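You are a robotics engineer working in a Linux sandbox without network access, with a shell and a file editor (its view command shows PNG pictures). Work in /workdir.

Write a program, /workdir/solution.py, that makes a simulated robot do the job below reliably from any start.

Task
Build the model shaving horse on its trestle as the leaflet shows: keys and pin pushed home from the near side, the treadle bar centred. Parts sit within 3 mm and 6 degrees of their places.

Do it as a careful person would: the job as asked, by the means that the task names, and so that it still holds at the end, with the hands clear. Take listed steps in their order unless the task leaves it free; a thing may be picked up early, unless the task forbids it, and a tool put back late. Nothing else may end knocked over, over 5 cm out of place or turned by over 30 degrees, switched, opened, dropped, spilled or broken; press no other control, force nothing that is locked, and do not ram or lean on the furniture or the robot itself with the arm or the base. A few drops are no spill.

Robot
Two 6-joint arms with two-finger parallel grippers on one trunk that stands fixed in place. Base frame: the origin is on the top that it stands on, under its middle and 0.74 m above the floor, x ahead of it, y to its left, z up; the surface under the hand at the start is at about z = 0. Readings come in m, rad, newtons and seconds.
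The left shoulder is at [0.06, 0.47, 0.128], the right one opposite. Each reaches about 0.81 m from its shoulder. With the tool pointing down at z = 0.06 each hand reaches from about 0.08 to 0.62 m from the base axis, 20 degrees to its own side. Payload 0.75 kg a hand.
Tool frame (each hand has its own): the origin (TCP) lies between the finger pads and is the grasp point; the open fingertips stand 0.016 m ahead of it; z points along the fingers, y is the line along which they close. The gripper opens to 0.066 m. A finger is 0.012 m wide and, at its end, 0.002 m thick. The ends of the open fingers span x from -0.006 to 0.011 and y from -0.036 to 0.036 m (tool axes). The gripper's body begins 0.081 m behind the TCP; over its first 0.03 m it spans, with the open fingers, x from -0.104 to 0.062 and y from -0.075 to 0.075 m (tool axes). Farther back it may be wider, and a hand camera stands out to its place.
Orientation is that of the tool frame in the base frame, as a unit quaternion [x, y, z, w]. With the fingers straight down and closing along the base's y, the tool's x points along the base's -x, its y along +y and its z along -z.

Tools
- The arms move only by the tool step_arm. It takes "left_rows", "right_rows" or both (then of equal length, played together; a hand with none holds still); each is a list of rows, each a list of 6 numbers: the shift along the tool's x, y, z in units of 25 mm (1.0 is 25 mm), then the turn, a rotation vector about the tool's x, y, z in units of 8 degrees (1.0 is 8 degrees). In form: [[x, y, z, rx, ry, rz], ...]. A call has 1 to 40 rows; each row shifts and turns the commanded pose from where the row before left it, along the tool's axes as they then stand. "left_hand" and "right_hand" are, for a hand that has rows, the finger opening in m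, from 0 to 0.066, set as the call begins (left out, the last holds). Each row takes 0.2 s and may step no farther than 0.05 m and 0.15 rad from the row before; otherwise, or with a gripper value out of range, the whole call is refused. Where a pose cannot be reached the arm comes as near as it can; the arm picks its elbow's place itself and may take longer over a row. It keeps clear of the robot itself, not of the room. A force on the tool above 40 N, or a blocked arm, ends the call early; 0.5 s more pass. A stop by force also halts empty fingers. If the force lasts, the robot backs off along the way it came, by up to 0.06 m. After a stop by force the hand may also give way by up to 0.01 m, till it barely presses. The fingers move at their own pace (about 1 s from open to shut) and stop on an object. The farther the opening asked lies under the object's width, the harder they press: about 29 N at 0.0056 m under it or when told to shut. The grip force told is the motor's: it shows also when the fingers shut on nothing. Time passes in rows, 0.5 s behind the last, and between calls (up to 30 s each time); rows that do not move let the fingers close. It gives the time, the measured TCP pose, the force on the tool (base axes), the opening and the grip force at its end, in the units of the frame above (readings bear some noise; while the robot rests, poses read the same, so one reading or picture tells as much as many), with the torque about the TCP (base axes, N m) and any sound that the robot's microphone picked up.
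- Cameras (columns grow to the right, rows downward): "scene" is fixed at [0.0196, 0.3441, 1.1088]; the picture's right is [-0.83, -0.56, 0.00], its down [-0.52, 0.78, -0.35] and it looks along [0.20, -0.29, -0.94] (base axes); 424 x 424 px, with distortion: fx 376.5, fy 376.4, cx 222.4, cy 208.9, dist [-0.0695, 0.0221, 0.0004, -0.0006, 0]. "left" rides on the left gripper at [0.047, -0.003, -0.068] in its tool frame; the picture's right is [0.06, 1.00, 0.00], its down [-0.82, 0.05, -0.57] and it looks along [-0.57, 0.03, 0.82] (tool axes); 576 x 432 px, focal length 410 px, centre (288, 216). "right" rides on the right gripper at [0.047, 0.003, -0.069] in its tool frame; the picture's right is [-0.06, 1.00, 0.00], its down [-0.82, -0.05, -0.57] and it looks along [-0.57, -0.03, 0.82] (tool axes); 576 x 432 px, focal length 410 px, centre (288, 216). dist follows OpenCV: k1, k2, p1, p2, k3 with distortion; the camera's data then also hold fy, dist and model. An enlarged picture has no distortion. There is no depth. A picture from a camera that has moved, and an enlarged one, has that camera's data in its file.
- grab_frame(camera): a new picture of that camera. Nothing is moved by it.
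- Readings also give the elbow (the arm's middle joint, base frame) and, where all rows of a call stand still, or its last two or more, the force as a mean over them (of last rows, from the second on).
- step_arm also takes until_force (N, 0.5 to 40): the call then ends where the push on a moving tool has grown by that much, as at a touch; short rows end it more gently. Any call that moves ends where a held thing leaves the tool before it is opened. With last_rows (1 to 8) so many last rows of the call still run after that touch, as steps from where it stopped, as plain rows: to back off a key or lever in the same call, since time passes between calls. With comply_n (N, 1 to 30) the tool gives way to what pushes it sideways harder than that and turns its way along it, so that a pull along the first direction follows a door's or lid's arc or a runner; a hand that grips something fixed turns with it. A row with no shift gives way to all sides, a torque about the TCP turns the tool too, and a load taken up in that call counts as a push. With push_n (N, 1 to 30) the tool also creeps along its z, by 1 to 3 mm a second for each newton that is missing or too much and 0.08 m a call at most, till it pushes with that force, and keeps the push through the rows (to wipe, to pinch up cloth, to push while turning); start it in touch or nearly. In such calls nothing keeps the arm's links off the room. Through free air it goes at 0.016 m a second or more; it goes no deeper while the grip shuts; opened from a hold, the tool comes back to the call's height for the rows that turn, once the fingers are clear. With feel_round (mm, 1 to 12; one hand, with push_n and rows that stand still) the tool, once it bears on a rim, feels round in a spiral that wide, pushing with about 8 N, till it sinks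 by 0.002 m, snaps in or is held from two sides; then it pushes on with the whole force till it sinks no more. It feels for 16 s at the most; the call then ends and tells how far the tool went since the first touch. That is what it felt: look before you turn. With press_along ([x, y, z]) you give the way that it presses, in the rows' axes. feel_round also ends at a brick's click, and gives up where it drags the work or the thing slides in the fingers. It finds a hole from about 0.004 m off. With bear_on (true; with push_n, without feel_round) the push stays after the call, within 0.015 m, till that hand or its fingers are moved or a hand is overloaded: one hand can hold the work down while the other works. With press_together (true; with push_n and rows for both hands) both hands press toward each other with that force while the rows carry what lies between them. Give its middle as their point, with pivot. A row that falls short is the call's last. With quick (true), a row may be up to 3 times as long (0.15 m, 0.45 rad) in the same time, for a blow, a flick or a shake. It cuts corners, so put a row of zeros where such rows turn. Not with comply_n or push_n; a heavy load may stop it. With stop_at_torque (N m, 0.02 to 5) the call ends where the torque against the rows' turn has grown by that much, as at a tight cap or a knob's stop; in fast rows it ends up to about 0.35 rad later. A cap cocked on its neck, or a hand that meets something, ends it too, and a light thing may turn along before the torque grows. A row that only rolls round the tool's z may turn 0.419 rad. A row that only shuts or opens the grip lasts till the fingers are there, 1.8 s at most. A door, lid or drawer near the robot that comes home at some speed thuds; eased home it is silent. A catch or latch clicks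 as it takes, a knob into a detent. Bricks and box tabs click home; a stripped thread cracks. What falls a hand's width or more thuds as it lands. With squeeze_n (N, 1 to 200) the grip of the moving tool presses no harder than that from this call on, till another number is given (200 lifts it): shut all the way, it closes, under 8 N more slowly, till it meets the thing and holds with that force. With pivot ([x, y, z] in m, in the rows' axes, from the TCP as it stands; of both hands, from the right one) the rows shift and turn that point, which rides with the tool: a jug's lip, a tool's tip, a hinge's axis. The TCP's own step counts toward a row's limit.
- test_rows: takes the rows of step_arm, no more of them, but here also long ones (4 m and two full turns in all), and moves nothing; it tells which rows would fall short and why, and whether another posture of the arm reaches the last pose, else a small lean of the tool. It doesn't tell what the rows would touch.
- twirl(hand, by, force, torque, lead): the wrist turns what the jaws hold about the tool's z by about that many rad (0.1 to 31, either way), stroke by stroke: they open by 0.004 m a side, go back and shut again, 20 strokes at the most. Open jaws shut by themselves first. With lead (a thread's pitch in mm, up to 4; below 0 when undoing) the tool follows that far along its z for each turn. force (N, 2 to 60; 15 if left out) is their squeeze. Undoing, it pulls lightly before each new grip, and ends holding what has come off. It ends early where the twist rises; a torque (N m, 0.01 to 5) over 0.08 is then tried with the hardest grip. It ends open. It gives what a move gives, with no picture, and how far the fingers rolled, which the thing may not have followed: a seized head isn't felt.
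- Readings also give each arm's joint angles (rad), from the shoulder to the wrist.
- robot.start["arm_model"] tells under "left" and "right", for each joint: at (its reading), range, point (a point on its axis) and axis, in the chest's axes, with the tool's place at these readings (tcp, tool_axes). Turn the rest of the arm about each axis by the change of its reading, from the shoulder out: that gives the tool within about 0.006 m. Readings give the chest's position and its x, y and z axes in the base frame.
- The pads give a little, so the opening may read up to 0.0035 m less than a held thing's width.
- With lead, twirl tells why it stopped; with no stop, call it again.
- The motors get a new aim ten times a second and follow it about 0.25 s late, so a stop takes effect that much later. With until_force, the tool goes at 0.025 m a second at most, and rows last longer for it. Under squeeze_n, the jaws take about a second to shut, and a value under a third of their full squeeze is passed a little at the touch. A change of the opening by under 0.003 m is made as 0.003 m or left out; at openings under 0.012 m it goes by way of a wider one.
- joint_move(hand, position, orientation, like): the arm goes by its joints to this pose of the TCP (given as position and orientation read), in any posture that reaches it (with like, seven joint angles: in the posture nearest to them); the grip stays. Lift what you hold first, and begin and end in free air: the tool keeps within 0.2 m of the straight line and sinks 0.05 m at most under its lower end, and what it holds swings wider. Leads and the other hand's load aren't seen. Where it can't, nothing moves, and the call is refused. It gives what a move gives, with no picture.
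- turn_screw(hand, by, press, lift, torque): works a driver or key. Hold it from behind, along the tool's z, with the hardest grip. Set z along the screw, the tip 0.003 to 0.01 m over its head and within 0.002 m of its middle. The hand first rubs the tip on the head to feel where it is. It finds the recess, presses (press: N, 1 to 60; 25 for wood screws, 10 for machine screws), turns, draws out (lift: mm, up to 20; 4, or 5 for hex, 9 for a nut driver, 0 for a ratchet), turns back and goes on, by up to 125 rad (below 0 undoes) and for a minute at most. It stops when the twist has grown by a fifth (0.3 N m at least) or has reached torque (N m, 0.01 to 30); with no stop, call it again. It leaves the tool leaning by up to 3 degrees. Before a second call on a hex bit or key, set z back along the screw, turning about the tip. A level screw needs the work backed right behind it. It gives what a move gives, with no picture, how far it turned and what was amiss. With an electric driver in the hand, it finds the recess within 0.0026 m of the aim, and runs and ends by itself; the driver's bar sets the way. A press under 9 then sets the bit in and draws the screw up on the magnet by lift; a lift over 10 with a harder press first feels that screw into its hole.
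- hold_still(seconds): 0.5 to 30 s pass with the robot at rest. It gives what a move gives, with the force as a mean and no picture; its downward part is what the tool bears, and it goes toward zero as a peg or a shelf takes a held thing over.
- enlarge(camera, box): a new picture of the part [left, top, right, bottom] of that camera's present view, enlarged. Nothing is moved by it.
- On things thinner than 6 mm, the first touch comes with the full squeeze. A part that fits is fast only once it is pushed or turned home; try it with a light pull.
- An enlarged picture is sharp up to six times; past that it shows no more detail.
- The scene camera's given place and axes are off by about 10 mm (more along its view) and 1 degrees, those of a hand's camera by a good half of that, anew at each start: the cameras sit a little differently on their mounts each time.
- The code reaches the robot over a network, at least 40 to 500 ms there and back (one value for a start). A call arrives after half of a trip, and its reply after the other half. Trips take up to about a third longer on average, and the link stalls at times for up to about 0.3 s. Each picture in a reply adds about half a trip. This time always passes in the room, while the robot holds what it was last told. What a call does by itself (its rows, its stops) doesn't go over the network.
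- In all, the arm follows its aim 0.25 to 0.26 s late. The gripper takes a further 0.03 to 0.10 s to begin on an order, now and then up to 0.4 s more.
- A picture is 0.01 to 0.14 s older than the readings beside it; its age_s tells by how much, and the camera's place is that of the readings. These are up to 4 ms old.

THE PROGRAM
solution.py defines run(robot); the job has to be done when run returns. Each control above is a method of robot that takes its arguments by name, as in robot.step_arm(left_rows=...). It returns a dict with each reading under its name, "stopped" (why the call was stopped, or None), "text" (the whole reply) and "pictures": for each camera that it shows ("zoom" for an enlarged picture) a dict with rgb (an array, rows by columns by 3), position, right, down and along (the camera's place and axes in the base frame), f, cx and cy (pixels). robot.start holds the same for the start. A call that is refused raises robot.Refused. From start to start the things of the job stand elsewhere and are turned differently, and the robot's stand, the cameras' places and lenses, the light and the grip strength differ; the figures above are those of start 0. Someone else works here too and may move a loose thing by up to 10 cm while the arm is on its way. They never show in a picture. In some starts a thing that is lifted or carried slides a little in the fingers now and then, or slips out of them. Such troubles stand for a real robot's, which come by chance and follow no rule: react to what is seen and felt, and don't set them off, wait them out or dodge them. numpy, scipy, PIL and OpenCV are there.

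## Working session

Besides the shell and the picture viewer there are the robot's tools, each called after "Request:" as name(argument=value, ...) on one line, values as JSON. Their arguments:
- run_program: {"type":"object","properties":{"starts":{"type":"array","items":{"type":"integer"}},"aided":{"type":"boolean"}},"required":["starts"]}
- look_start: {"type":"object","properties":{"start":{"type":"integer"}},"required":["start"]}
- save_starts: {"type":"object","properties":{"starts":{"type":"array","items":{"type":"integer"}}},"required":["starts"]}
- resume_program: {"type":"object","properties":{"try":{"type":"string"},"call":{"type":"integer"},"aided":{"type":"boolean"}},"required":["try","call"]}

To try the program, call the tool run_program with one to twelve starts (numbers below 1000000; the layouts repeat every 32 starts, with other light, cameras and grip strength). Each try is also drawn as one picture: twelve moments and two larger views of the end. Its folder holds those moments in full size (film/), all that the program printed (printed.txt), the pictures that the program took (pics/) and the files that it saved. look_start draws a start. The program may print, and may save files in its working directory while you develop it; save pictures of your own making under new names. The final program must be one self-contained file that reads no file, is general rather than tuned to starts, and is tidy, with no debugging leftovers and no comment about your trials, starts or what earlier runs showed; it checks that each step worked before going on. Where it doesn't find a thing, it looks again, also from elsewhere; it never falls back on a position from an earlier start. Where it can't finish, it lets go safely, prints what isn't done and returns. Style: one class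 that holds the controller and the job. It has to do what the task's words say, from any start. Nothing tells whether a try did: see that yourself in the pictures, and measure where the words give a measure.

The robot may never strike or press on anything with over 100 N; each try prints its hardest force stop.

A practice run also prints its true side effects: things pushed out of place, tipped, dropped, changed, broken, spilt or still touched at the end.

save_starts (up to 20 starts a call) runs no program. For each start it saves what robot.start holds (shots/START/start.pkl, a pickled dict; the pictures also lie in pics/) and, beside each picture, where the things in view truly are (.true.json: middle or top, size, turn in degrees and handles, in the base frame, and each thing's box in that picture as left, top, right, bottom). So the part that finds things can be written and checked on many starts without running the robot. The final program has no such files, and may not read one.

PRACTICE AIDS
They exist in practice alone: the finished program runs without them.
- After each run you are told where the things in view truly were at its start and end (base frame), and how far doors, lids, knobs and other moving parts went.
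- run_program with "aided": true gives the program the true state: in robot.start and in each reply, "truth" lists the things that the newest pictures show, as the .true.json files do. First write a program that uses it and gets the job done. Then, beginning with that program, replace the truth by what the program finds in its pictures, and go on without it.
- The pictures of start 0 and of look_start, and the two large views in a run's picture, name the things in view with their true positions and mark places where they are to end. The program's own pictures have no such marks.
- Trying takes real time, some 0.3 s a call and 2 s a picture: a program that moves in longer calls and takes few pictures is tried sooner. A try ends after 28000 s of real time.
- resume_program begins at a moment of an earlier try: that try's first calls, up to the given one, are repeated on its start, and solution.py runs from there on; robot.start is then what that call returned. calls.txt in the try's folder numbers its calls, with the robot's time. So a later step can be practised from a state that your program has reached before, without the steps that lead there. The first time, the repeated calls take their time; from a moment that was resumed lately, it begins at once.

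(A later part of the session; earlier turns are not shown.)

View /tmp/m.png

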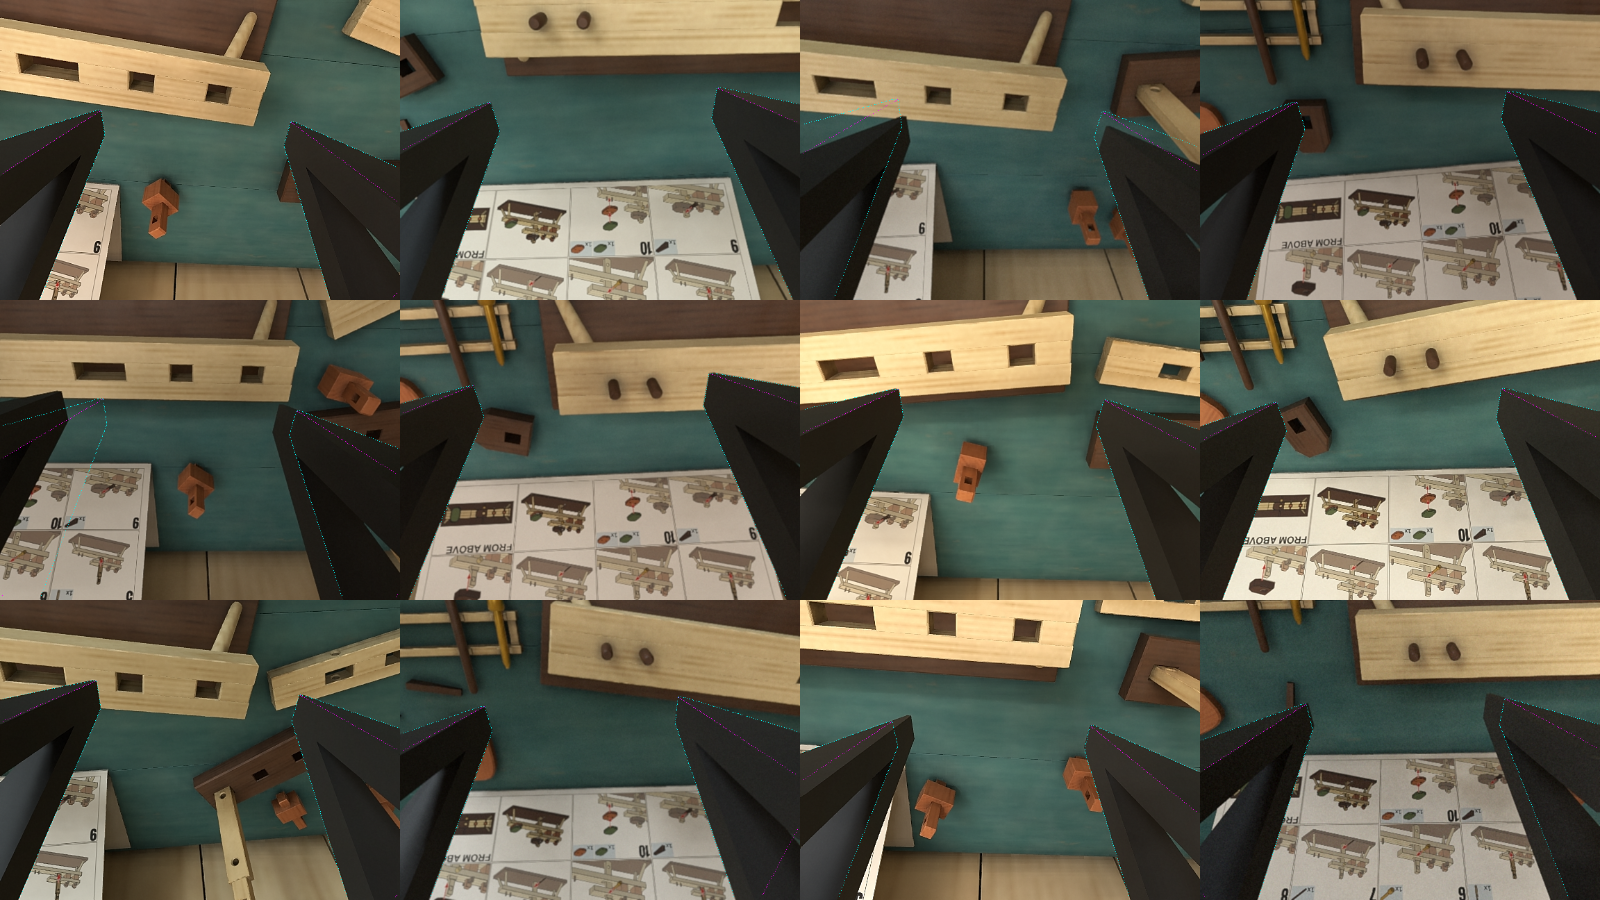

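```bash
cd /workdir; wc -l src/*.py dev/*.py; cat src/a_geometry.py
```

```text
  225 src/a_geometry.py
   81 src/b_models.py
  149 src/c_vision.py
  146 src/d_arm.py
  139 src/f_class.py
   40 dev/core.py
   44 dev/ex2.py
   36 dev/lib0.py
   34 dev/lib1.py
   23 dev/mock.py
   10 dev/mont.py
   58 dev/shape.py
  985 total
"""Build the model shaving horse on its trestle.

Every part is found by matching its solid model to the hand cameras' pictures.
A held part and the place it goes to are measured in the same picture, so the
arms' own errors drop out before each fit is made.
"""
import itertools
from types import SimpleNamespace as Record

import cv2
import numpy as np
from scipy.linalg import block_diag
from scipy.optimize import least_squares
from scipy.spatial import ConvexHull
from scipy.spatial.distance import cdist
from scipy.spatial.transform import Rotation

MM = 0.001
DEG = np.pi / 180
X, Y, Z = np.eye(3)


# ---------------------------------------------------------------- poses

def pose(position=(0, 0, 0), rotation=np.eye(3)):
    """4 x 4 poses from positions and rotation matrices."""
    result = np.zeros(np.broadcast_shapes(np.shape(position)[:-1], rotation.shape[:-2]) + (4, 4))
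    result[..., :3, :3], result[..., :3, 3], result[..., 3, 3] = rotation, position, 1
    return result


def skew(v):
    return np.array([[0, -v[2], v[1]], [v[2], 0, -v[0]], [-v[1], v[0], 0]])


def turn(vector):
    """The rotation matrix of a rotation vector."""
    return cv2.Rodrigues(np.asarray(vector, float))[0]


def spin(axis, angles):
    """Rotation matrices about one axis."""
    angles, cross = np.asarray(angles)[..., None, None], skew(axis)
    return np.eye(3) + np.sin(angles) * cross + (1 - np.cos(angles)) * (cross @ cross)


def turn_vector(rotation):
    return Rotation.from_matrix(rotation).as_rotvec()


def inverse(frame):
    back = np.swapaxes(frame[..., :3, :3], -1, -2)
    return pose(-(back @ frame[..., :3, 3:])[..., 0], back)


def place(frame, points):
    """Points of a frame in outer axes; a stack of frames gives a stack of point sets."""
    origin = frame[:3, 3] if frame.ndim == 2 else frame[..., None, :3, 3]
    return np.asarray(points, float) @ np.swapaxes(frame[..., :3, :3], -1, -2) + origin


def flat_pose(x, y, yaw, z=0.0):
    return pose((x, y, z), spin(Z, yaw))


def yaw_of(frame):
    return np.arctan2(frame[1, 0], frame[0, 0])


def wrap(angle):
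    return (angle + np.pi) % (2 * np.pi) - np.pi


def unit(vectors):
    vectors = np.asarray(vectors, float)
    return vectors / (np.linalg.norm(vectors, axis=-1, keepdims=True) + 1e-12)


def shifted(frame, shift):
    return pose(frame[..., :3, 3] + shift, frame[..., :3, :3])


def gap_between(a, b):
    """Distance and angle between two poses."""
    twist = twist_between(a, b)
    return np.linalg.norm(twist[..., :3], axis=-1), np.linalg.norm(twist[..., 3:], axis=-1)


def nudged(frame, twist):
    """The pose moved by a shift and a turn about its own origin, both in outer axes."""
    return pose(frame[:3, 3] + twist[:3], turn(twist[3:]) @ frame[:3, :3])


def twist_between(start, end):
    turned = turn_vector(end[..., :3, :3] @ np.swapaxes(start[..., :3, :3], -1, -2))
    return np.concatenate([end[..., :3, 3] - start[..., :3, 3], turned], -1)


def turned(axis, degrees):
    return pose(rotation=spin(axis, np.multiply(degrees, DEG)))


def at(x=0.0, y=0.0, z=0.0):
    """A shift given in mm."""
    return pose(np.array([x, y, z]) * MM)


# ---------------------------------------------------------------- solid models (drawn in mm)

def rectangle(width, depth, x=0.0, y=0.0):
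    return np.array([[1, 1], [-1, 1], [-1, -1], [1, -1]]) * [width / 2, depth / 2] + [x, y]


def circle(diameter, x=0.0, y=0.0, corners=16):
    angles = np.arange(corners) * 2 * np.pi / corners
    return np.c_[np.cos(angles), np.sin(angles)] * diameter / 2 + [x, y]


def inset(outline, by):
    """A convex, anticlockwise outline with all its sides moved inward."""
    along = unit(np.roll(outline, -1, 0) - outline)
    inward = np.c_[-along[:, 1], along[:, 0]]
    before = np.roll(inward, 1, 0)
    return outline + by * (inward + before) / (1 + np.sum(inward * before, 1))[:, None]


def clipped(outline, by):
    """An outline with its corners cut off."""
    return np.stack([outline + by * unit(np.roll(outline, side, 0) - outline) for side in (1, -1)], 1).reshape(-1, 2)


def superellipse(width, depth, corners=24):
    rim = circle(2, corners=corners).round(9)
    return np.sign(rim) * np.abs(rim) ** 0.6 * [width / 2, depth / 2]


def loft(sections, stuff=None, axis='z'):
    """A piece through (height, outline) sections; with no stuff it is a hole.

    Along y, outlines are drawn in x and z.
    """
    rings = np.array([np.c_[outline, np.full(len(outline), height)] for height, outline in sections]) * MM
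    if axis == 'y':
        rings = rings[:, ::-1][:, :, [0, 2, 1]]
    return Record(rings=rings, stuff=stuff)


def prism(outline, low, high, stuff=None, chamfers=(0, 0), axis='z'):
    """A straight piece with chamfered ends; a hole's chamfers widen it."""
    sections = [(low + chamfers[0], outline), (high - chamfers[1], outline)]
    side = 1 if stuff else -1
    if chamfers[0]:
        sections.insert(0, (low, inset(outline, side * chamfers[0])))
    if chamfers[1]:
        sections.append((high, inset(outline, side * chamfers[1])))
    return loft(sections, stuff, axis)


def bore(outline, near, far, sink=0.0):
    """A hole along y, countersunk at its near end."""
    return prism(outline, near, far, None, (sink, 0), 'y')


def piece_edges(piece):
    """The edges of a piece, as their two ends and the normals of the two faces beside them."""
    rings = piece.rings
    after = np.roll(rings, -1, 1)
    sides = unit(np.cross(after[1:] - rings[:-1], rings[1:] - after[:-1])) * (1 if piece.stuff else -1)
    caps = [np.broadcast_to(way * unit(np.cross(ring, np.roll(ring, -1, 0)).sum(0)), (1,) + ring.shape)
            for way, ring in ((-1, rings[0]), (1, rings[-1]))]
    faces = np.concatenate([caps[0], sides, caps[1]])
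    around = np.stack([rings, after, faces[:-1], faces[1:]], 2)
    lengthwise = np.stack([rings[:-1], rings[1:], sides, np.roll(sides, 1, 1)], 2)
    return np.concatenate([around.reshape(-1, 4, 3), lengthwise.reshape(-1, 4, 3)])


def bounding_planes(points):
    equations = ConvexHull(points).equations
    return equations[np.unique(equations.round(5), axis=0, return_index=True)[1]]


def solid(*pieces, spacing=0.6 * MM, steps=1):
    """A model made of convex pieces and holes, with samples along its edges and boxes that cover it in steps."""
    edges = np.concatenate([piece_edges(piece) for piece in pieces])
    counts = np.maximum(1, np.linalg.norm(edges[:, 1] - edges[:, 0], axis=1) // spacing).astype(int)
    share = np.concatenate([(np.arange(n) + 0.5) / n for n in counts])[:, None]
    edges = np.repeat(edges, counts, 0)
    cells, signs = [], []
    for piece in pieces:
        spans = [piece.rings] if piece.stuff else [piece.rings[i:i + 2] for i in range(len(piece.rings) - 1)]
        cells += [bounding_planes(span.reshape(-1, 3)) for span in spans]
        signs += [1.0 if piece.stuff else -1.0] * len(spans)
    corners = np.concatenate([piece.rings.reshape(-1, 3) for piece in pieces if piece.stuff])
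    middle = (corners.min(0) + corners.max(0)) / 2
    layers = [piece.rings for piece in pieces if piece.stuff] if steps == 1 else [
        np.linspace(*piece.rings, steps + 1)[k:k + 2] for piece in pieces for k in range(steps)]
    bounds = np.array([[rings.min((0, 1)), rings.max((0, 1))] for rings in layers])
    return Record(pieces=pieces, corners=corners, middle=middle, spacing=spacing, bounds=bounds,
                  radius=np.linalg.norm(corners - middle, axis=1).max(),
                  points=edges[:, 0] + share * (edges[:, 1] - edges[:, 0]),
                  tangents=unit(edges[:, 1] - edges[:, 0]), normals=edges[:, 2:],
                  sharp=np.sum(edges[:, 2] * edges[:, 3], 1) < np.cos(35 * DEG),
                  rank=np.arange(len(edges)) * 0.6180339887 % 1,
                  planes=np.concatenate(cells), signs=np.array(signs),
                  starts=np.cumsum([0] + [len(cell) for cell in cells[:-1]]))


def thickness(model, frame, eye, points):
    """How much of a model's material lies between the eye and each point."""
    back = inverse(frame)
    eye = place(back, eye)
    rays = place(back, points) - eye
    lengths = np.linalg.norm(rays, axis=1)
    rays = rays / lengths[:, None]
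    near = np.linalg.norm(np.cross(rays, model.middle - eye), axis=1) < model.radius
    result = np.zeros(len(points))
    if near.any():
        slope = (rays[near] @ model.planes[:, :3].T).astype(np.float32)
        slope[slope == 0] = 1e-12
        reach = -(model.planes[:, :3] @ eye + model.planes[:, 3]).astype(np.float32) / slope
        enter = np.maximum.reduceat(np.where(slope < 0, reach, 0), model.starts, 1)
        leave = np.minimum.reduceat(np.where(slope > 0, reach, 9), model.starts, 1)
        chords = np.minimum(leave, lengths[near, None]) - np.maximum(enter, 0)
        result[near] = np.maximum(chords, 0) @ model.signs
    return result
```

```bash
cd /workdir; cat src/b_models.py src/c_vision.py
```

```text
# ---------------------------------------------------------------- the kit

def fingers(gap):
    """Both fingers at an opening, in the tool frame, with the middle of their ends on its z."""
    half = gap / MM / 2
    return solid(*[loft([(-45, rectangle(40.6, 19.5, -0.9, side * (half + 12.8))),
                         (16, rectangle(10, 1.4, 0, side * (half + 0.7)))], 'dark') for side in (-1, 1)])


def tenon(low, high, key_height, stuff):
    """A tenon with a bevelled top and the hole for its key."""
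    shaft = rectangle(17.9, 14)
    return (loft([(low, shaft), (high - 2, shaft), (high, rectangle(14.2, 14))], stuff),
            bore(rectangle(8.6, 12, 0, key_height), -7, 7, 0.9))


def kind(name, *pieces, lies=(), same=(), alike=(), grips=(), **options):
    """A kind of thing.

    lies: turns that lay it down in the ways it can rest; same: turns that leave it unchanged;
    alike: turns that nearly do; grips: point, closing axis, width and cost of each place to take it.
    """
    model = solid(*pieces, **options)
    rests = []
    for lying in lies or [np.eye(4)]:
        corners = place(lying, model.corners)
        rests.append(shifted(lying, -np.r_[place(lying, model.middle)[:2], corners[:, 2].min()]))
    return Record(name=name, model=model, stuff=pieces[0].stuff, rests=rests, same=np.array([np.eye(4), *same]),
                  alike=[np.eye(4), *alike], grips=grips)


UPRIGHT, HALF_TURN = np.eye(4), turned(Z, 180)
ROLLS = turned(Y, np.arange(15, 360, 15))
ON_A_SIDE = [turned(Y, 90), turned(X, 90)]
KEY_SLOPE = turned(X, -5)

TRESTLE = kind(
    'trestle', prism(rectangle(410, 130), 0, 16, 'walnut', (0, 1.5)),
    *[loft([(16, circle(11.6, a * 185.1, b * 44.7)), (85, circle(14.4, a * 161.3, b * 17.5))], 'maple')
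      for a in (-1, 1) for b in (-1, 1)],
    prism(rectangle(376, 48.2, -2.5), 85, 106, 'maple'),
    *[prism(rectangle(length, 14.5, x), 85, 106) for x, length in ((-155, 18.6), (-95, 18.6), (-27.7, 41.5))],
    *[prism(circle(7.8, x), 106, 128, 'walnut', (0, 1.4)) for x in (116, 144)], alike=[HALF_TURN], spacing=1.0 * MM)
LEAFLET = kind('leaflet', loft([(0, rectangle(420, 193)), (265, rectangle(420, 4, 0, 38))], 'paper'),
               spacing=2.0 * MM, steps=8)
BLOCK = kind('slotted block', prism(rectangle(180, 70), 0, 24, 'walnut', (0, 1.5)),
             *[prism(rectangle(length, 15.5, x), 8, 24) for x, length in ((-60, 19.5), (0, 19.5), (60, 27.5))],
             alike=[HALF_TURN], spacing=1.0 * MM)
PIN_REST = kind('pin rest', *[prism(rectangle(200, 8, 0, y), 0, 12, 'maple') for y in (-16, 16)],
                *[prism(rectangle(8, 24, x), 0, 8, 'maple') for x in (-94, 94)], spacing=1.0 * MM)
RISER = kind(
    'riser', prism(rectangle(17.9, 14.1), 0, 16, 'cherry'), prism(rectangle(29.9, 41.9), 16, 45.6, 'cherry'),
    *tenon(45.6, 90, 71.4, 'cherry'), lies=[UPRIGHT, *ON_A_SIDE], alike=[HALF_TURN],
    grips=[((0, 0, 78), Y, 14, 0), ((0, 0, 78), X, 18, 0), ((0, 0, 35), X, 30, 0.1), ((0, 0, 35), Y, 42, 0.1)])
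BRIDGE = kind(
    'bridge', prism(rectangle(219.4, 43.6), 0.5, 19.7, 'maple'),
    *[prism(rectangle(length, 14.4, x), 0.5, 19.7) for x, length in ((-85, 18.5), (-25, 18.5), (35, 31))],
    bore(circle(8.4, 35, 10), -21.8, -7.2, 1.4), bore(circle(8.4, 35, 10), 7.2, 21.8),
    lies=[UPRIGHT, turned(X, 90)], alike=[HALF_TURN],
    grips=[((0, 0, 10), Y, 44, 0), ((-20, 0, 10), Y, 44, 0.4), ((20, 0, 10), Y, 44, 0.4)])
LEVER = kind(
    'lever', loft([(0, rectangle(20, 14)), (3, rectangle(25.8, 14)), (148.8, rectangle(25.8, 14))], 'maple'),
    *tenon(148.8, 195, 176.3, 'maple'), bore(circle(8.4, 0, 127.5), -7, 7, 1.4), bore(circle(9.5, 0, 24), -7, 7, 1.2),
    lies=[at(z=0), *ON_A_SIDE], alike=[HALF_TURN], grips=[((0, 0, 172), Y, 14, 0), ((0, 0, 172), X, 18, 0.2)])
HEAD = kind(
    'head', prism(np.array([(33, 14), (17, 24), (-33, 24), (-33, -24), (17, -24), (33, -14)]), 0, 22, 'walnut', (2, 2)),
    prism(rectangle(18.6, 14.4, -13.2), 0, 22), alike=[HALF_TURN], grips=[((-4, 0, 11), Y, 48, 0)])
SEAT = kind('seat', prism(superellipse(58, 92), 0, 14, 'cherry', (2, 2)),
            *[prism(circle(8.4, x), 0, 14) for x in (-14, 14)], same=[HALF_TURN], grips=[((0, 0, 7), X, 58, 0)])
PAD = kind('pad', prism(superellipse(54, 84), 0, 15, 'leather', (3.5, 3.5)),
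           same=[HALF_TURN], grips=[((0, 0, 7.5), X, 54, 0)])
KEY = kind('key', loft([(-28, rectangle(7.9, 14.6)), (28, rectangle(7.9, 4.8))], 'walnut', 'y'),
           lies=[KEY_SLOPE, turned(Y, 90)], same=[turned(Y, 180)], alike=[HALF_TURN @ turned(X, 10)],
           grips=[((0, -20, 0), X, 8, 0), ((0, -12, 0), X, 8, 0.5)])
PIN = kind('pin', prism(circle(14), -36.5, -19.5, 'brass', (1.6, 0), 'y'),
           loft([(-19.5, circle(7.9)), (30.2, circle(7.9)), (36.5, circle(3.4))], 'brass', 'y'),
           same=ROLLS, grips=[((0, -29.5, 0), X, 14, 0)])
BAR = kind('treadle bar', prism(circle(8.9), -60, 60, 'walnut', (1.5, 1.5), 'y'),
           same=[*ROLLS, HALF_TURN, *(HALF_TURN @ ROLLS)], grips=[((0, y, 0), X, 9, 0) for y in (-51, 51)])


# ---------------------------------------------------------------- pictures

def make_view(picture):
    """A picture without distortion, with its camera's pose as given."""
    rgb = np.asarray(picture['rgb'])
    centre = np.array([picture['cx'], picture['cy']]) - 0.5
    focal = picture['f']
    if picture.get('dist') is not None:
        lens = np.array([[focal, 0, centre[0]], [0, picture.get('fy', focal), centre[1]], [0, 0, 1]])
        ideal = lens.copy()
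        ideal[1, 1] = focal
        rgb = cv2.undistort(rgb, lens, np.asarray(picture['dist'], float), None, ideal)
    axes = Rotation.from_matrix(np.c_[picture['right'], picture['down'], picture['along']]).as_matrix()
    tone = cv2.GaussianBlur(np.sqrt(rgb.astype(np.float32) + 8), (0, 0), 0.7)
    return Record(rgb=rgb, tone=tone, focal=focal, centre=centre, size=np.array(rgb.shape[1::-1]),
                  frame=pose(picture['position'], axes), blockers=[], freedoms=())


def project(view, points):
    """Pixels and depths of points."""
    local = (points - view.frame[:3, 3]) @ view.frame[:3, :3]
    depth = np.maximum(local[..., 2], 0.005)
    return local[..., :2] / depth[..., None] * view.focal + view.centre, depth


def point_at(view, pixel, height):
    """Where a pixel's ray meets the level plane at that height."""
    ray = view.frame[:3, :3] @ np.r_[(np.asarray(pixel) - view.centre) / view.focal, 1]
    return view.frame[:3, 3] + ray * (height - view.frame[2, 3]) / min(ray[2], -0.05)


def in_picture(view, pixels, margin=3):
    return np.all((pixels >= margin) & (pixels < view.size - 1 - margin), axis=-1)


def lookup(image, pixels):
    pixels = pixels.astype(np.float32)
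    return cv2.remap(image, pixels[..., 0], pixels[..., 1], cv2.INTER_LINEAR, borderMode=cv2.BORDER_REPLICATE)


def visible_edges(view, model, frame, others=(), pitch=4.0):
    """Samples of the edges that a model shows in a view, with their normals in the picture."""
    eye = view.frame[:3, 3]
    sight = place(inverse(frame), eye) - model.points
    facing = np.einsum('nkj,nj->nk', model.normals, sight) > 0
    outline = facing[:, 0] != facing[:, 1]
    density = np.linalg.norm(np.cross(model.tangents, sight), axis=1) / np.sum(sight ** 2, 1)
    index = np.flatnonzero((outline | (facing.all(1) & model.sharp))
                           & (model.rank < density * view.focal * model.spacing / pitch))
    points = place(frame, model.points[index])
    pixels, depth = project(view, points)
    keep = in_picture(view, pixels) & (depth > 0.03)
    for other, other_frame in [(model, frame), *others, *view.blockers]:
        keep[keep] = thickness(other, other_frame, eye, points[keep]) < 0.3 * MM
    index, points, pixels = index[keep], points[keep], pixels[keep]
    along = unit(project(view, points + model.tangents[index] @ frame[:3, :3].T * 0.1 * MM)[0] - pixels)
    return Record(local=model.points[index], pixels=pixels, across=np.c_[-along[:, 1], along[:, 0]],
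                  weight=np.where(outline[index], 1.0, 0.5))


def edge_peaks(view, edges, reach, count=4):
    """Offsets and strengths of the strongest picture edges across each sample."""
    steps = np.arange(-reach - 2, reach + 3)
    line = edges.pixels[:, None] + edges.across[:, None] * steps[:, None]
    along = edges.across[:, None, ::-1] * [1.5, -1.5]
    profile = sum(lookup(view.tone, line + side * along) for side in (-1, 0, 1)) / 3
    slope = np.linalg.norm(profile[:, 2:] - profile[:, :-2], axis=2)
    before, here, after = slope[:, :-2], slope[:, 1:-1], slope[:, 2:]
    strength = np.where((here >= before) & (here > after), here, 0)
    offset = steps[2:-2] + np.clip(0.5 * (before - after) / np.minimum(before - 2 * here + after, -1e-6), -0.5, 0.5)
    best = np.argsort(-strength, 1)[:, :count]
    strength = np.maximum(np.take_along_axis(strength, best, 1) - 0.12, 0)
    return np.take_along_axis(offset, best, 1), strength ** 2 / (strength ** 2 + 0.35 ** 2)


def edge_shifts(view, frame, edges):
    """Where samples are, how far each has moved across its edge, and how a shift moves it further."""
    points = place(frame, edges.local)
    pixels, depth = project(view, points)
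    slant = np.sum(edges.across * (pixels - view.centre), 1) / view.focal
    pull = np.c_[edges.across, -slant] @ view.frame[:3, :3].T * (view.focal / depth)[:, None]
    return points, np.sum((pixels - edges.pixels) * edges.across, 1), pull


def freedom(centre, shift, angle, axes=np.eye(3)):
    """A way in which poses may be off: spreads of shifts along, and of turns about, axes through a centre."""
    return Record(centre=np.array(centre), basis=block_diag(axes * shift, axes * angle))


def body(model, frame, *freedoms):
    return Record(model=model, frame=frame, freedoms=freedoms)


def changed(record, **fields):
    return Record(**{**vars(record), **fields})


def fit(views, bodies, others=(), reach=10):
    """Move bodies and cameras, within their freedoms, till the bodies' edges lie on the pictures' edges.

    Gives the bodies' poses, the moved views, each freedom's covariance, and for each view and body
    how many edge samples are in sight and how many of them found an edge.
    """
    freedoms = list({id(each): each for item in [*views, *bodies] for each in item.freedoms}.values())
    slots = {id(each): slice(6 * k, 6 * k + 6) for k, each in enumerate(freedoms)}
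    amounts, spread = np.zeros(6 * len(freedoms)), reach / 2

    def moved(item):
        frame = item.frame
        for each in reversed(item.freedoms):
            twist = each.basis @ amounts[slots[id(each)]]
            frame = pose(each.centre + twist[:3], turn(twist[3:])) @ shifted(frame, -each.centre)
        return frame

    while True:
        last, pairs = spread < 1.0, []
        hits, totals = np.zeros((2, len(views), len(bodies)))
        solids = [(item.model, moved(item)) for item in bodies]
        for (v, view), k in itertools.product(enumerate(views), range(len(bodies))):
            view = changed(view, frame=moved(view))
            edges = visible_edges(view, *solids[k], [*others, *solids[:k], *solids[k + 1:]])
            if len(edges.local):
                pairs.append((v, k, edges) + edge_peaks(view, edges, int(2 * spread) + 2))
        for _ in range(5):
            information, push = np.eye(len(amounts)), -amounts
            cameras, frames = [changed(view, frame=moved(view)) for view in views], [moved(item) for item in bodies]
            for v, k, edges, offsets, strengths in pairs:
                points, shifts, pull = edge_shifts(cameras[v], frames[k], edges)
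                rows = np.zeros((len(points), len(amounts)))
                for sign, item in ((1, bodies[k]), (-1, views[v])):
                    for each in item.freedoms:
                        rows[:, slots[id(each)]] += sign * np.c_[pull, np.cross(points - each.centre, pull)] @ each.basis
                misses = offsets - shifts[:, None]
                likely = strengths * np.exp(-0.5 * (misses / spread) ** 2)
                likely *= edges.weight[:, None] / (likely.sum(1, keepdims=True) + 0.25) * 0.3 / spread ** 2
                information += rows.T @ (rows * likely.sum(1)[:, None])
                push = push + rows.T @ np.sum(likely * misses, 1)
                hits[v, k] = edges.weight @ np.max(strengths * np.exp(-0.5 * (misses / 1.2) ** 2), 1)
                totals[v, k] = edges.weight.sum()
            amounts = amounts + np.linalg.solve(information, push)
            spread = max(0.8, spread * 0.87)
        if last:
            covariance = np.linalg.inv(information)
            return Record(frames=[moved(item) for item in bodies], views=[changed(view, frame=moved(view)) for view in views],
                          covariances=[each.basis @ covariance[slots[id(each)], slots[id(each)]] @ each.basis.T
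                                       for each in freedoms],
                          hits=hits, totals=totals, shares=hits.sum(0) / np.maximum(totals.sum(0), 5))
```

```bash
cd /workdir; cat src/d_arm.py src/f_class.py
```

```text
# ---------------------------------------------------------------- the arms

HANDS = ('left', 'right')
JOINT_SLOTS = [0, 1, 3, 4, 5, 6]
JOINT_LIMITS = np.array([[-1.06, -1.0, 0.42, -2.5, 0.3, -2.9], [1.28, 1.13, 2.4, 2.5, 2.1, 2.9]])
UPPER_ARM, FOREARM, HAND_LENGTH = np.array([0.05955, 0.0, 0.3]), 0.3, 0.19974
WRIST_TO_TOOL = np.array([[0.0, 0, 1], [0, 1, 0], [-1, 0, 0]])
WIDE_OPEN, FINGER_TIP = 0.066, 0.016

# Balls (x, y, z and radius) that cover the upper arm, the forearm and the hand without its fingers.
UPPER_BALLS = MM * np.array([[0, 0, 120, 32], [0, 0, 180, 32], [0, 0, 240, 35], [5, 0, 295, 42], [60, 0, 300, 48]])
FORE_BALLS = MM * np.array([[x, 0, 0, 32] for x in (70, 110, 150)] + [[x, 0, 0, 45] for x in (200, 250, 300)])
HAND_BALLS = MM * np.array([[0, y, -85, 24] for y in range(-60, 61, 20)] + [
    [-8, 0, -115, 36], [50, 0, -82, 15], [32, 0, -85, 8], [-88, -8, -120, 31], [-88, 8, -120, 31],
    [-52, 0, -126, 18], [-5, 0, -155, 40]])


def link_frames(chain, joints):
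    """Poses of the turret, upper arm, forearm, rolled forearm, wrist and tool."""
    angles = np.moveaxis(joints + chain.offsets, -1, 0)
    links = [pose(rotation=spin(Z, chain.side * angles[0])), pose(rotation=spin(Y, angles[1])),
             pose(UPPER_ARM, spin(Y, angles[2] - np.pi / 2)), pose(rotation=spin(X, chain.side * angles[3])),
             pose(X * FOREARM, spin(Y, angles[4])),
             pose(X * HAND_LENGTH, spin(X, chain.side * angles[5]) @ WRIST_TO_TOOL) @ chain.flange]
    return list(itertools.accumulate(links, np.matmul, initial=chain.base))[1:]


def tool_at(chain, joints):
    return link_frames(chain, joints)[-1]


def tool_rates(chain, joints):
    """The tool's twist for a unit turn of each joint, as columns."""
    return twist_between(tool_at(chain, joints), tool_at(chain, joints + 1e-5 * np.eye(6))).T / 1e-5


def joints_for(chain, tool):
    """The joint angles, elbow up and wrist bent down, for tool poses; NaN where they are too far."""
    tool = inverse(chain.base) @ tool @ inverse(chain.flange)
    wrist = tool[..., :3, 3] - tool[..., :3, 2] * HAND_LENGTH
    span, upper = np.linalg.norm(wrist, axis=-1), np.linalg.norm(UPPER_ARM)
    span = np.where((span > 0.05) & (span < upper + FOREARM), span, np.nan)
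    crank = np.arctan2(UPPER_ARM[0], UPPER_ARM[2])
    heading = np.arctan2(wrist[..., 1], wrist[..., 0])
    lean = (np.arctan2(np.hypot(wrist[..., 0], wrist[..., 1]), wrist[..., 2]) - crank
            - np.arccos((span ** 2 + upper ** 2 - FOREARM ** 2) / (2 * span * upper)))
    bend = np.arccos((span ** 2 - upper ** 2 - FOREARM ** 2) / (2 * upper * FOREARM)) + crank
    rest = spin(Y, np.pi / 2 - lean - bend) @ spin(Z, -heading) @ tool[..., :3, :3] @ WRIST_TO_TOOL.T
    roll, twist = np.arctan2(rest[..., 1, 0], -rest[..., 2, 0]), np.arctan2(rest[..., 0, 1], rest[..., 0, 2])
    nod = np.arccos(np.clip(rest[..., 0, 0], -1, 1))
    angles = [chain.side * heading, lean, bend, chain.side * roll, nod, chain.side * twist]
    return np.stack(angles, -1) - chain.offsets


def joint_room(joints):
    """How far postures are from the nearest joint limit; below zero where they cannot be taken."""
    return np.nan_to_num(np.minimum(joints - JOINT_LIMITS[0], JOINT_LIMITS[1] - joints).min(-1), nan=-1.0)


def hand_axes(heading, pitch=0.0, roll=0.0):
    """Tool axes with the camera looking toward a heading and the fingers leaning that way by pitch."""
    return spin(Z, heading) @ spin(X, roll) @ spin(Y, -pitch) @ np.diag([-1.0, 1, -1])


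def finger_balls(gap):
    """Balls that cover both fingers at an opening."""
    rows = ((15, 4, 1, 0), (9, 5, 1.8, 0.3), (2, 5.8, 2.8, 0.7), (-7, 7, 4.2, 1), (-18, 8.5, 6, 1.5),
            (-32, 10, 8.5, 2), (-50, 16, 12, 1), (-66, 10, 13, 1))
    return MM * np.array([[across * half, side * (gap / MM / 2 + radius + toe), z, radius]
                          for z, half, radius, toe in rows for across in (-1, 0, 1) for side in (-1, 1)])


def arm_balls(chain, joints, tool_balls):
    """Centres and radii of the balls on an arm: the upper arm's first, the tool's last."""
    frames = link_frames(chain, joints)
    sets = [(frames[1], UPPER_BALLS), (frames[2], FORE_BALLS), (frames[5], tool_balls)]
    return (np.concatenate([place(frame, balls[:, :3]) for frame, balls in sets], -2),
            np.concatenate([balls[:, 3] for _, balls in sets]))


def box(low, high, frame=np.eye(4)):
    """An obstacle between two corners of a frame."""
    low, high = np.asarray(low, float), np.asarray(high, float)
    return Record(back=inverse(frame @ pose((low + high) / 2)), half=(high - low) / 2)


def box_distances(boxes, points, horizon=0.1):
    """Each point's distance from the nearest box, up to a horizon; below zero inside."""
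    flat = points.reshape(-1, 3)
    nearest = np.full(len(flat), horizon)
    for obstacle in boxes:
        beyond = np.abs(place(obstacle.back, flat)) - obstacle.half
        farthest = np.maximum(np.maximum(beyond[:, 0], beyond[:, 1]), beyond[:, 2])
        close = np.flatnonzero(farthest < nearest)
        outside = np.linalg.norm(np.maximum(beyond[close], 0), axis=1)
        nearest[close] = np.minimum(nearest[close], np.where(outside > 0, outside, farthest[close]))
    return nearest.reshape(points.shape[:-1])


def ball_distances(points, centres, radii):
    """Each point's distance from the nearest ball."""
    return (cdist(points.reshape(-1, 3), centres) - radii).min(1).reshape(points.shape[:-1])


def line_of(start, end, step):
    """Evenly spaced postures after start, up to end."""
    count = int(np.abs(end - start).max() / step) + 1
    return start + (end - start) * (np.arange(1, count + 1) / count)[:, None]


def find_path(start, goal, is_free, random, rounds=400):
    """Corner postures of a free way between two postures, found by growing a tree from each; or None."""
    def free_part(a, b):
        line = line_of(a, b, 0.04)
        return line[:np.argmin(np.r_[is_free(line), False])]

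    def joined(a, b):
        return is_free(line_of(a, b, 0.04)).all()

    if joined(start, goal):
        return [goal]
    trees = [[[start]], [[goal]]]
    weights = np.array([1, 1, 1, 0.4, 0.5, 0.3])
    for attempt in range(rounds):
        spread = 0.25 + attempt / rounds
        aim = start + (goal - start) * random.uniform(-0.1, 1.1, 6) + random.normal([0, -0.25, -0.1, 0, 0, 0], spread)
        aim = np.clip(aim, *JOINT_LIMITS)
        branches = {}
        for k in (attempt % 2, 1 - attempt % 2):
            branch = min(trees[k], key=lambda way: np.abs((way[-1] - aim) * weights).sum())
            grown = free_part(branch[-1], aim)
            if len(grown) < 2:
                break
            branches[k] = branch + [grown[-1]]
            trees[k] += [branch + [grown[len(grown) // 2]], branches[k]]
            aim = grown[-1]
        if len(branches) == 2 and np.allclose(branches[0][-1], branches[1][-1]):
            corners, path = branches[0] + branches[1][-2::-1], [start]
            while len(corners) > 1:
                far = next((k for k in range(len(corners) - 1, 1, -1) if joined(corners[0], corners[k])), 1)
                corners = corners[far:]
                path.append(corners[0])
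            return path[1:]
    return None


# ---------------------------------------------------------------- the controller and the job

class HorseBuilder:
    """Drives both arms, keeps track of where everything is, and builds the model."""

    def __init__(self, robot):
        self.robot = robot
        self.random = np.random.default_rng(0)
        self.arms = [self.new_arm(name, side) for name, side in zip(HANDS, (-1, 1))]
        self.things = []
        self.walls = np.array([0.62, 0.555])
        self.take_readings(robot.start, True)

    # ------------------------------------------------------------ moving

    @staticmethod
    def new_arm(name, side):
        drawn = Record(side=side, base=pose((0.06, -side * 0.47, 0.128)), offsets=np.zeros(6), flange=np.eye(4))
        chain = Record(**vars(drawn))
        chain.flange = pose(X * 3.3 * MM)
        mount = pose((0.0435, side * 0.003, -0.0705), spin(Z, side * 3.5 * DEG) @ spin(Y, -35 * DEG) @ spin(Z, np.pi / 2))
        return Record(name=name, side=side, drawn=drawn, chain=chain, mount=mount, load=None, way=np.ones(6),
                      trim=np.zeros((2, 6)), opening=WIDE_OPEN)

    def take_readings(self, reply, reset):
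        for arm in self.arms:
            tool = pose(reply[f'{arm.name}_position'], Rotation.from_quat(reply[f'{arm.name}_orientation']).as_matrix())
            joints = np.array(reply[f'{arm.name}_joint angles'])[JOINT_SLOTS]
            rates, miss = tool_rates(arm.drawn, joints)[:3], tool[:3, 3] - tool_at(arm.drawn, joints)[:3, 3]
            arm.joints = joints + rates.T @ np.linalg.solve(rates @ rates.T + 0.04 * np.eye(3), miss)
            arm.gap = reply[f'{arm.name}_finger_gap']
            if reset:
                arm.command, arm.aim = tool, arm.joints

    def tool(self, arm):
        return tool_at(arm.chain, arm.joints)

    def other(self, arm):
        return self.arms[arm is self.arms[0]]

    def lag(self, arm, joints, ways):
        """By how much friction and weight leave each joint off its command when it moves these ways."""
        reach = np.linalg.norm(place(inverse(arm.drawn.base) @ tool_at(arm.drawn, joints), -0.08 * Z)[:2])
        table = np.array([[0.003, 0.008 + 0.08 * reach, 0.010, 0.003, 0.003, 0.003], [-0.003, -0.007 + 0.03 * reach, -0.005, -0.003, -0.003, -0.003]])
        return np.where(ways < 0, *(table + arm.trim))

    def follow(self, arm, postures, opening=None, **options):
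        """Lead an arm through postures, one to a row, allowing for its joints' friction."""
        commands = []
        for joints in postures:
            change = joints - arm.aim
            arm.way = np.where(np.abs(change) > 1e-4, np.sign(change), arm.way)
            arm.aim = joints
            commands.append(tool_at(arm.drawn, joints - self.lag(arm, joints, arm.way)))
        rows = []
        for command in commands:
            twist = twist_between(arm.command, command)
            count = int(max(np.linalg.norm(twist[:3]) / 0.049, np.linalg.norm(twist[3:]) / 0.147)) + 1
            for _ in range(count):
                back = arm.command[:3, :3].T
                rows.append(np.r_[back @ twist[:3] / 0.025, back @ twist[3:] / (8 * DEG)] / count)
                arm.command = nudged(arm.command, twist / count)
        if opening is not None:
            arm.opening = options[f'{arm.name}_hand'] = float(np.clip(opening, 0, WIDE_OPEN))
        for batch in np.array_split(rows, (len(rows) + 39) // 40):
            reply = self.robot.step_arm(**{f'{arm.name}_rows': batch.tolist()}, **options)
            self.take_readings(reply, bool(reply['stopped']))
            if reply['stopped']:
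                return reply['stopped']
            if 'out of reach' in reply['text']:
                self.renew_command(arm)
                return 'out of reach'
        return None

    def renew_command(self, arm):
        """Command an arm to where it is, after a row fell short and left its command unknown."""
        arm.aim, arm.command = arm.joints, tool_at(arm.drawn, arm.joints - self.lag(arm, arm.joints, arm.way))
        try:
            self.take_readings(self.robot.joint_move(
                hand=arm.name, position=arm.command[:3, 3].tolist(),
                orientation=Rotation.from_matrix(arm.command[:3, :3]).as_quat().tolist()), False)
        except self.robot.Refused:
            pass

    def obstacles(self, without=()):
        """Boxes for the room, the robot's fixed parts and every thing that is not in a hand."""
        front, left = self.walls
        boxes = [box((-2, -2, -1), (2, 2, 0)), box((front, -2, 0), (2, 2, 2)), box((-2, left, 0), (2, 2, 2)),
                 box((-0.02, -0.02, 0), (0.02, 0.02, 1)), box((-0.05, -0.05, 0), (0.05, 0.05, 0.07)),
                 box((0.35, -2, 0), (2, -0.62, 0.3)), box((-1, -2, 0), (2, -0.6, 0.06))]
        boxes += [box((-0.14, -0.09, -0.128), (0.09, 0.09, -0.04), arm.drawn.base) for arm in self.arms]
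        for thing in self.things:
            if thing.frame is not None and thing.state != 'held' and not any(thing is t for t in without):
                boxes += [box(low, high, thing.frame) for low, high in thing.model.bounds]
        return boxes

    def tool_balls(self, arm, gap=None):
        balls = [HAND_BALLS, finger_balls(arm.gap if gap is None else gap)]
        return np.concatenate(balls)

    def room(self, arm, postures, boxes, tool_balls):
        """The least distance between an arm and anything else, for each posture."""
        centres, radii = arm_balls(arm.chain, postures, tool_balls)
        other = self.other(arm)
        distances = np.minimum(box_distances(boxes, centres),
                               ball_distances(centres, *arm_balls(other.chain, other.joints, self.tool_balls(other))) - 0.015)
        own = np.linalg.norm(centres[..., -len(tool_balls):, None, :] - centres[..., None, :3, :], axis=-1).min(-1) - 0.05
        return np.minimum((distances - radii).min(-1), (own - tool_balls[:, 3]).min(-1))

    def travel(self, arm, goal, opening=None, step=0.1):
        """Take an arm to a posture through free air; tells whether it got there."""
        boxes, balls = self.obstacles(), self.tool_balls(arm)
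        ends = np.array([arm.joints, goal])
        rooms = self.room(arm, ends, boxes, balls)

        def is_free(postures):
            nearness = np.abs(postures[:, None] - ends).max(-1)
            return self.room(arm, postures, boxes, balls) > np.minimum(0.025, (rooms - 0.003 + 0.06 * nearness).min(1))

        path = find_path(arm.joints, goal, is_free, self.random)
        if path is None:
            return False
        arm.aim = arm.joints
        postures = np.concatenate([line_of(a, b, step) for a, b in zip([arm.joints] + path, path)])
        return not self.follow(arm, postures, opening)

    # ------------------------------------------------------------ looking

    def viewpoints(self, arm, point, headings, dips, distances, rolls=(0,), margin=0.02):
        """Free postures from which an arm's camera has a point a little above its picture's middle."""
        grid = np.array(list(itertools.product(headings, dips, distances, rolls)))
        axes = (spin(Z, grid[:, 0]) @ spin(Y, grid[:, 1]) @ spin(X, grid[:, 3]))
        cameras = pose(point - axes[:, :, 0] * grid[:, 2:3], axes @ np.c_[Y, Z, X] @ spin(X, -5 * DEG))
        postures = joints_for(arm.chain, cameras @ inverse(arm.mount))
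        keep = joint_room(postures) > 0
        keep[keep] = self.room(arm, postures[keep], self.obstacles(), self.tool_balls(arm)) > margin
        return postures[keep], grid[keep]
```

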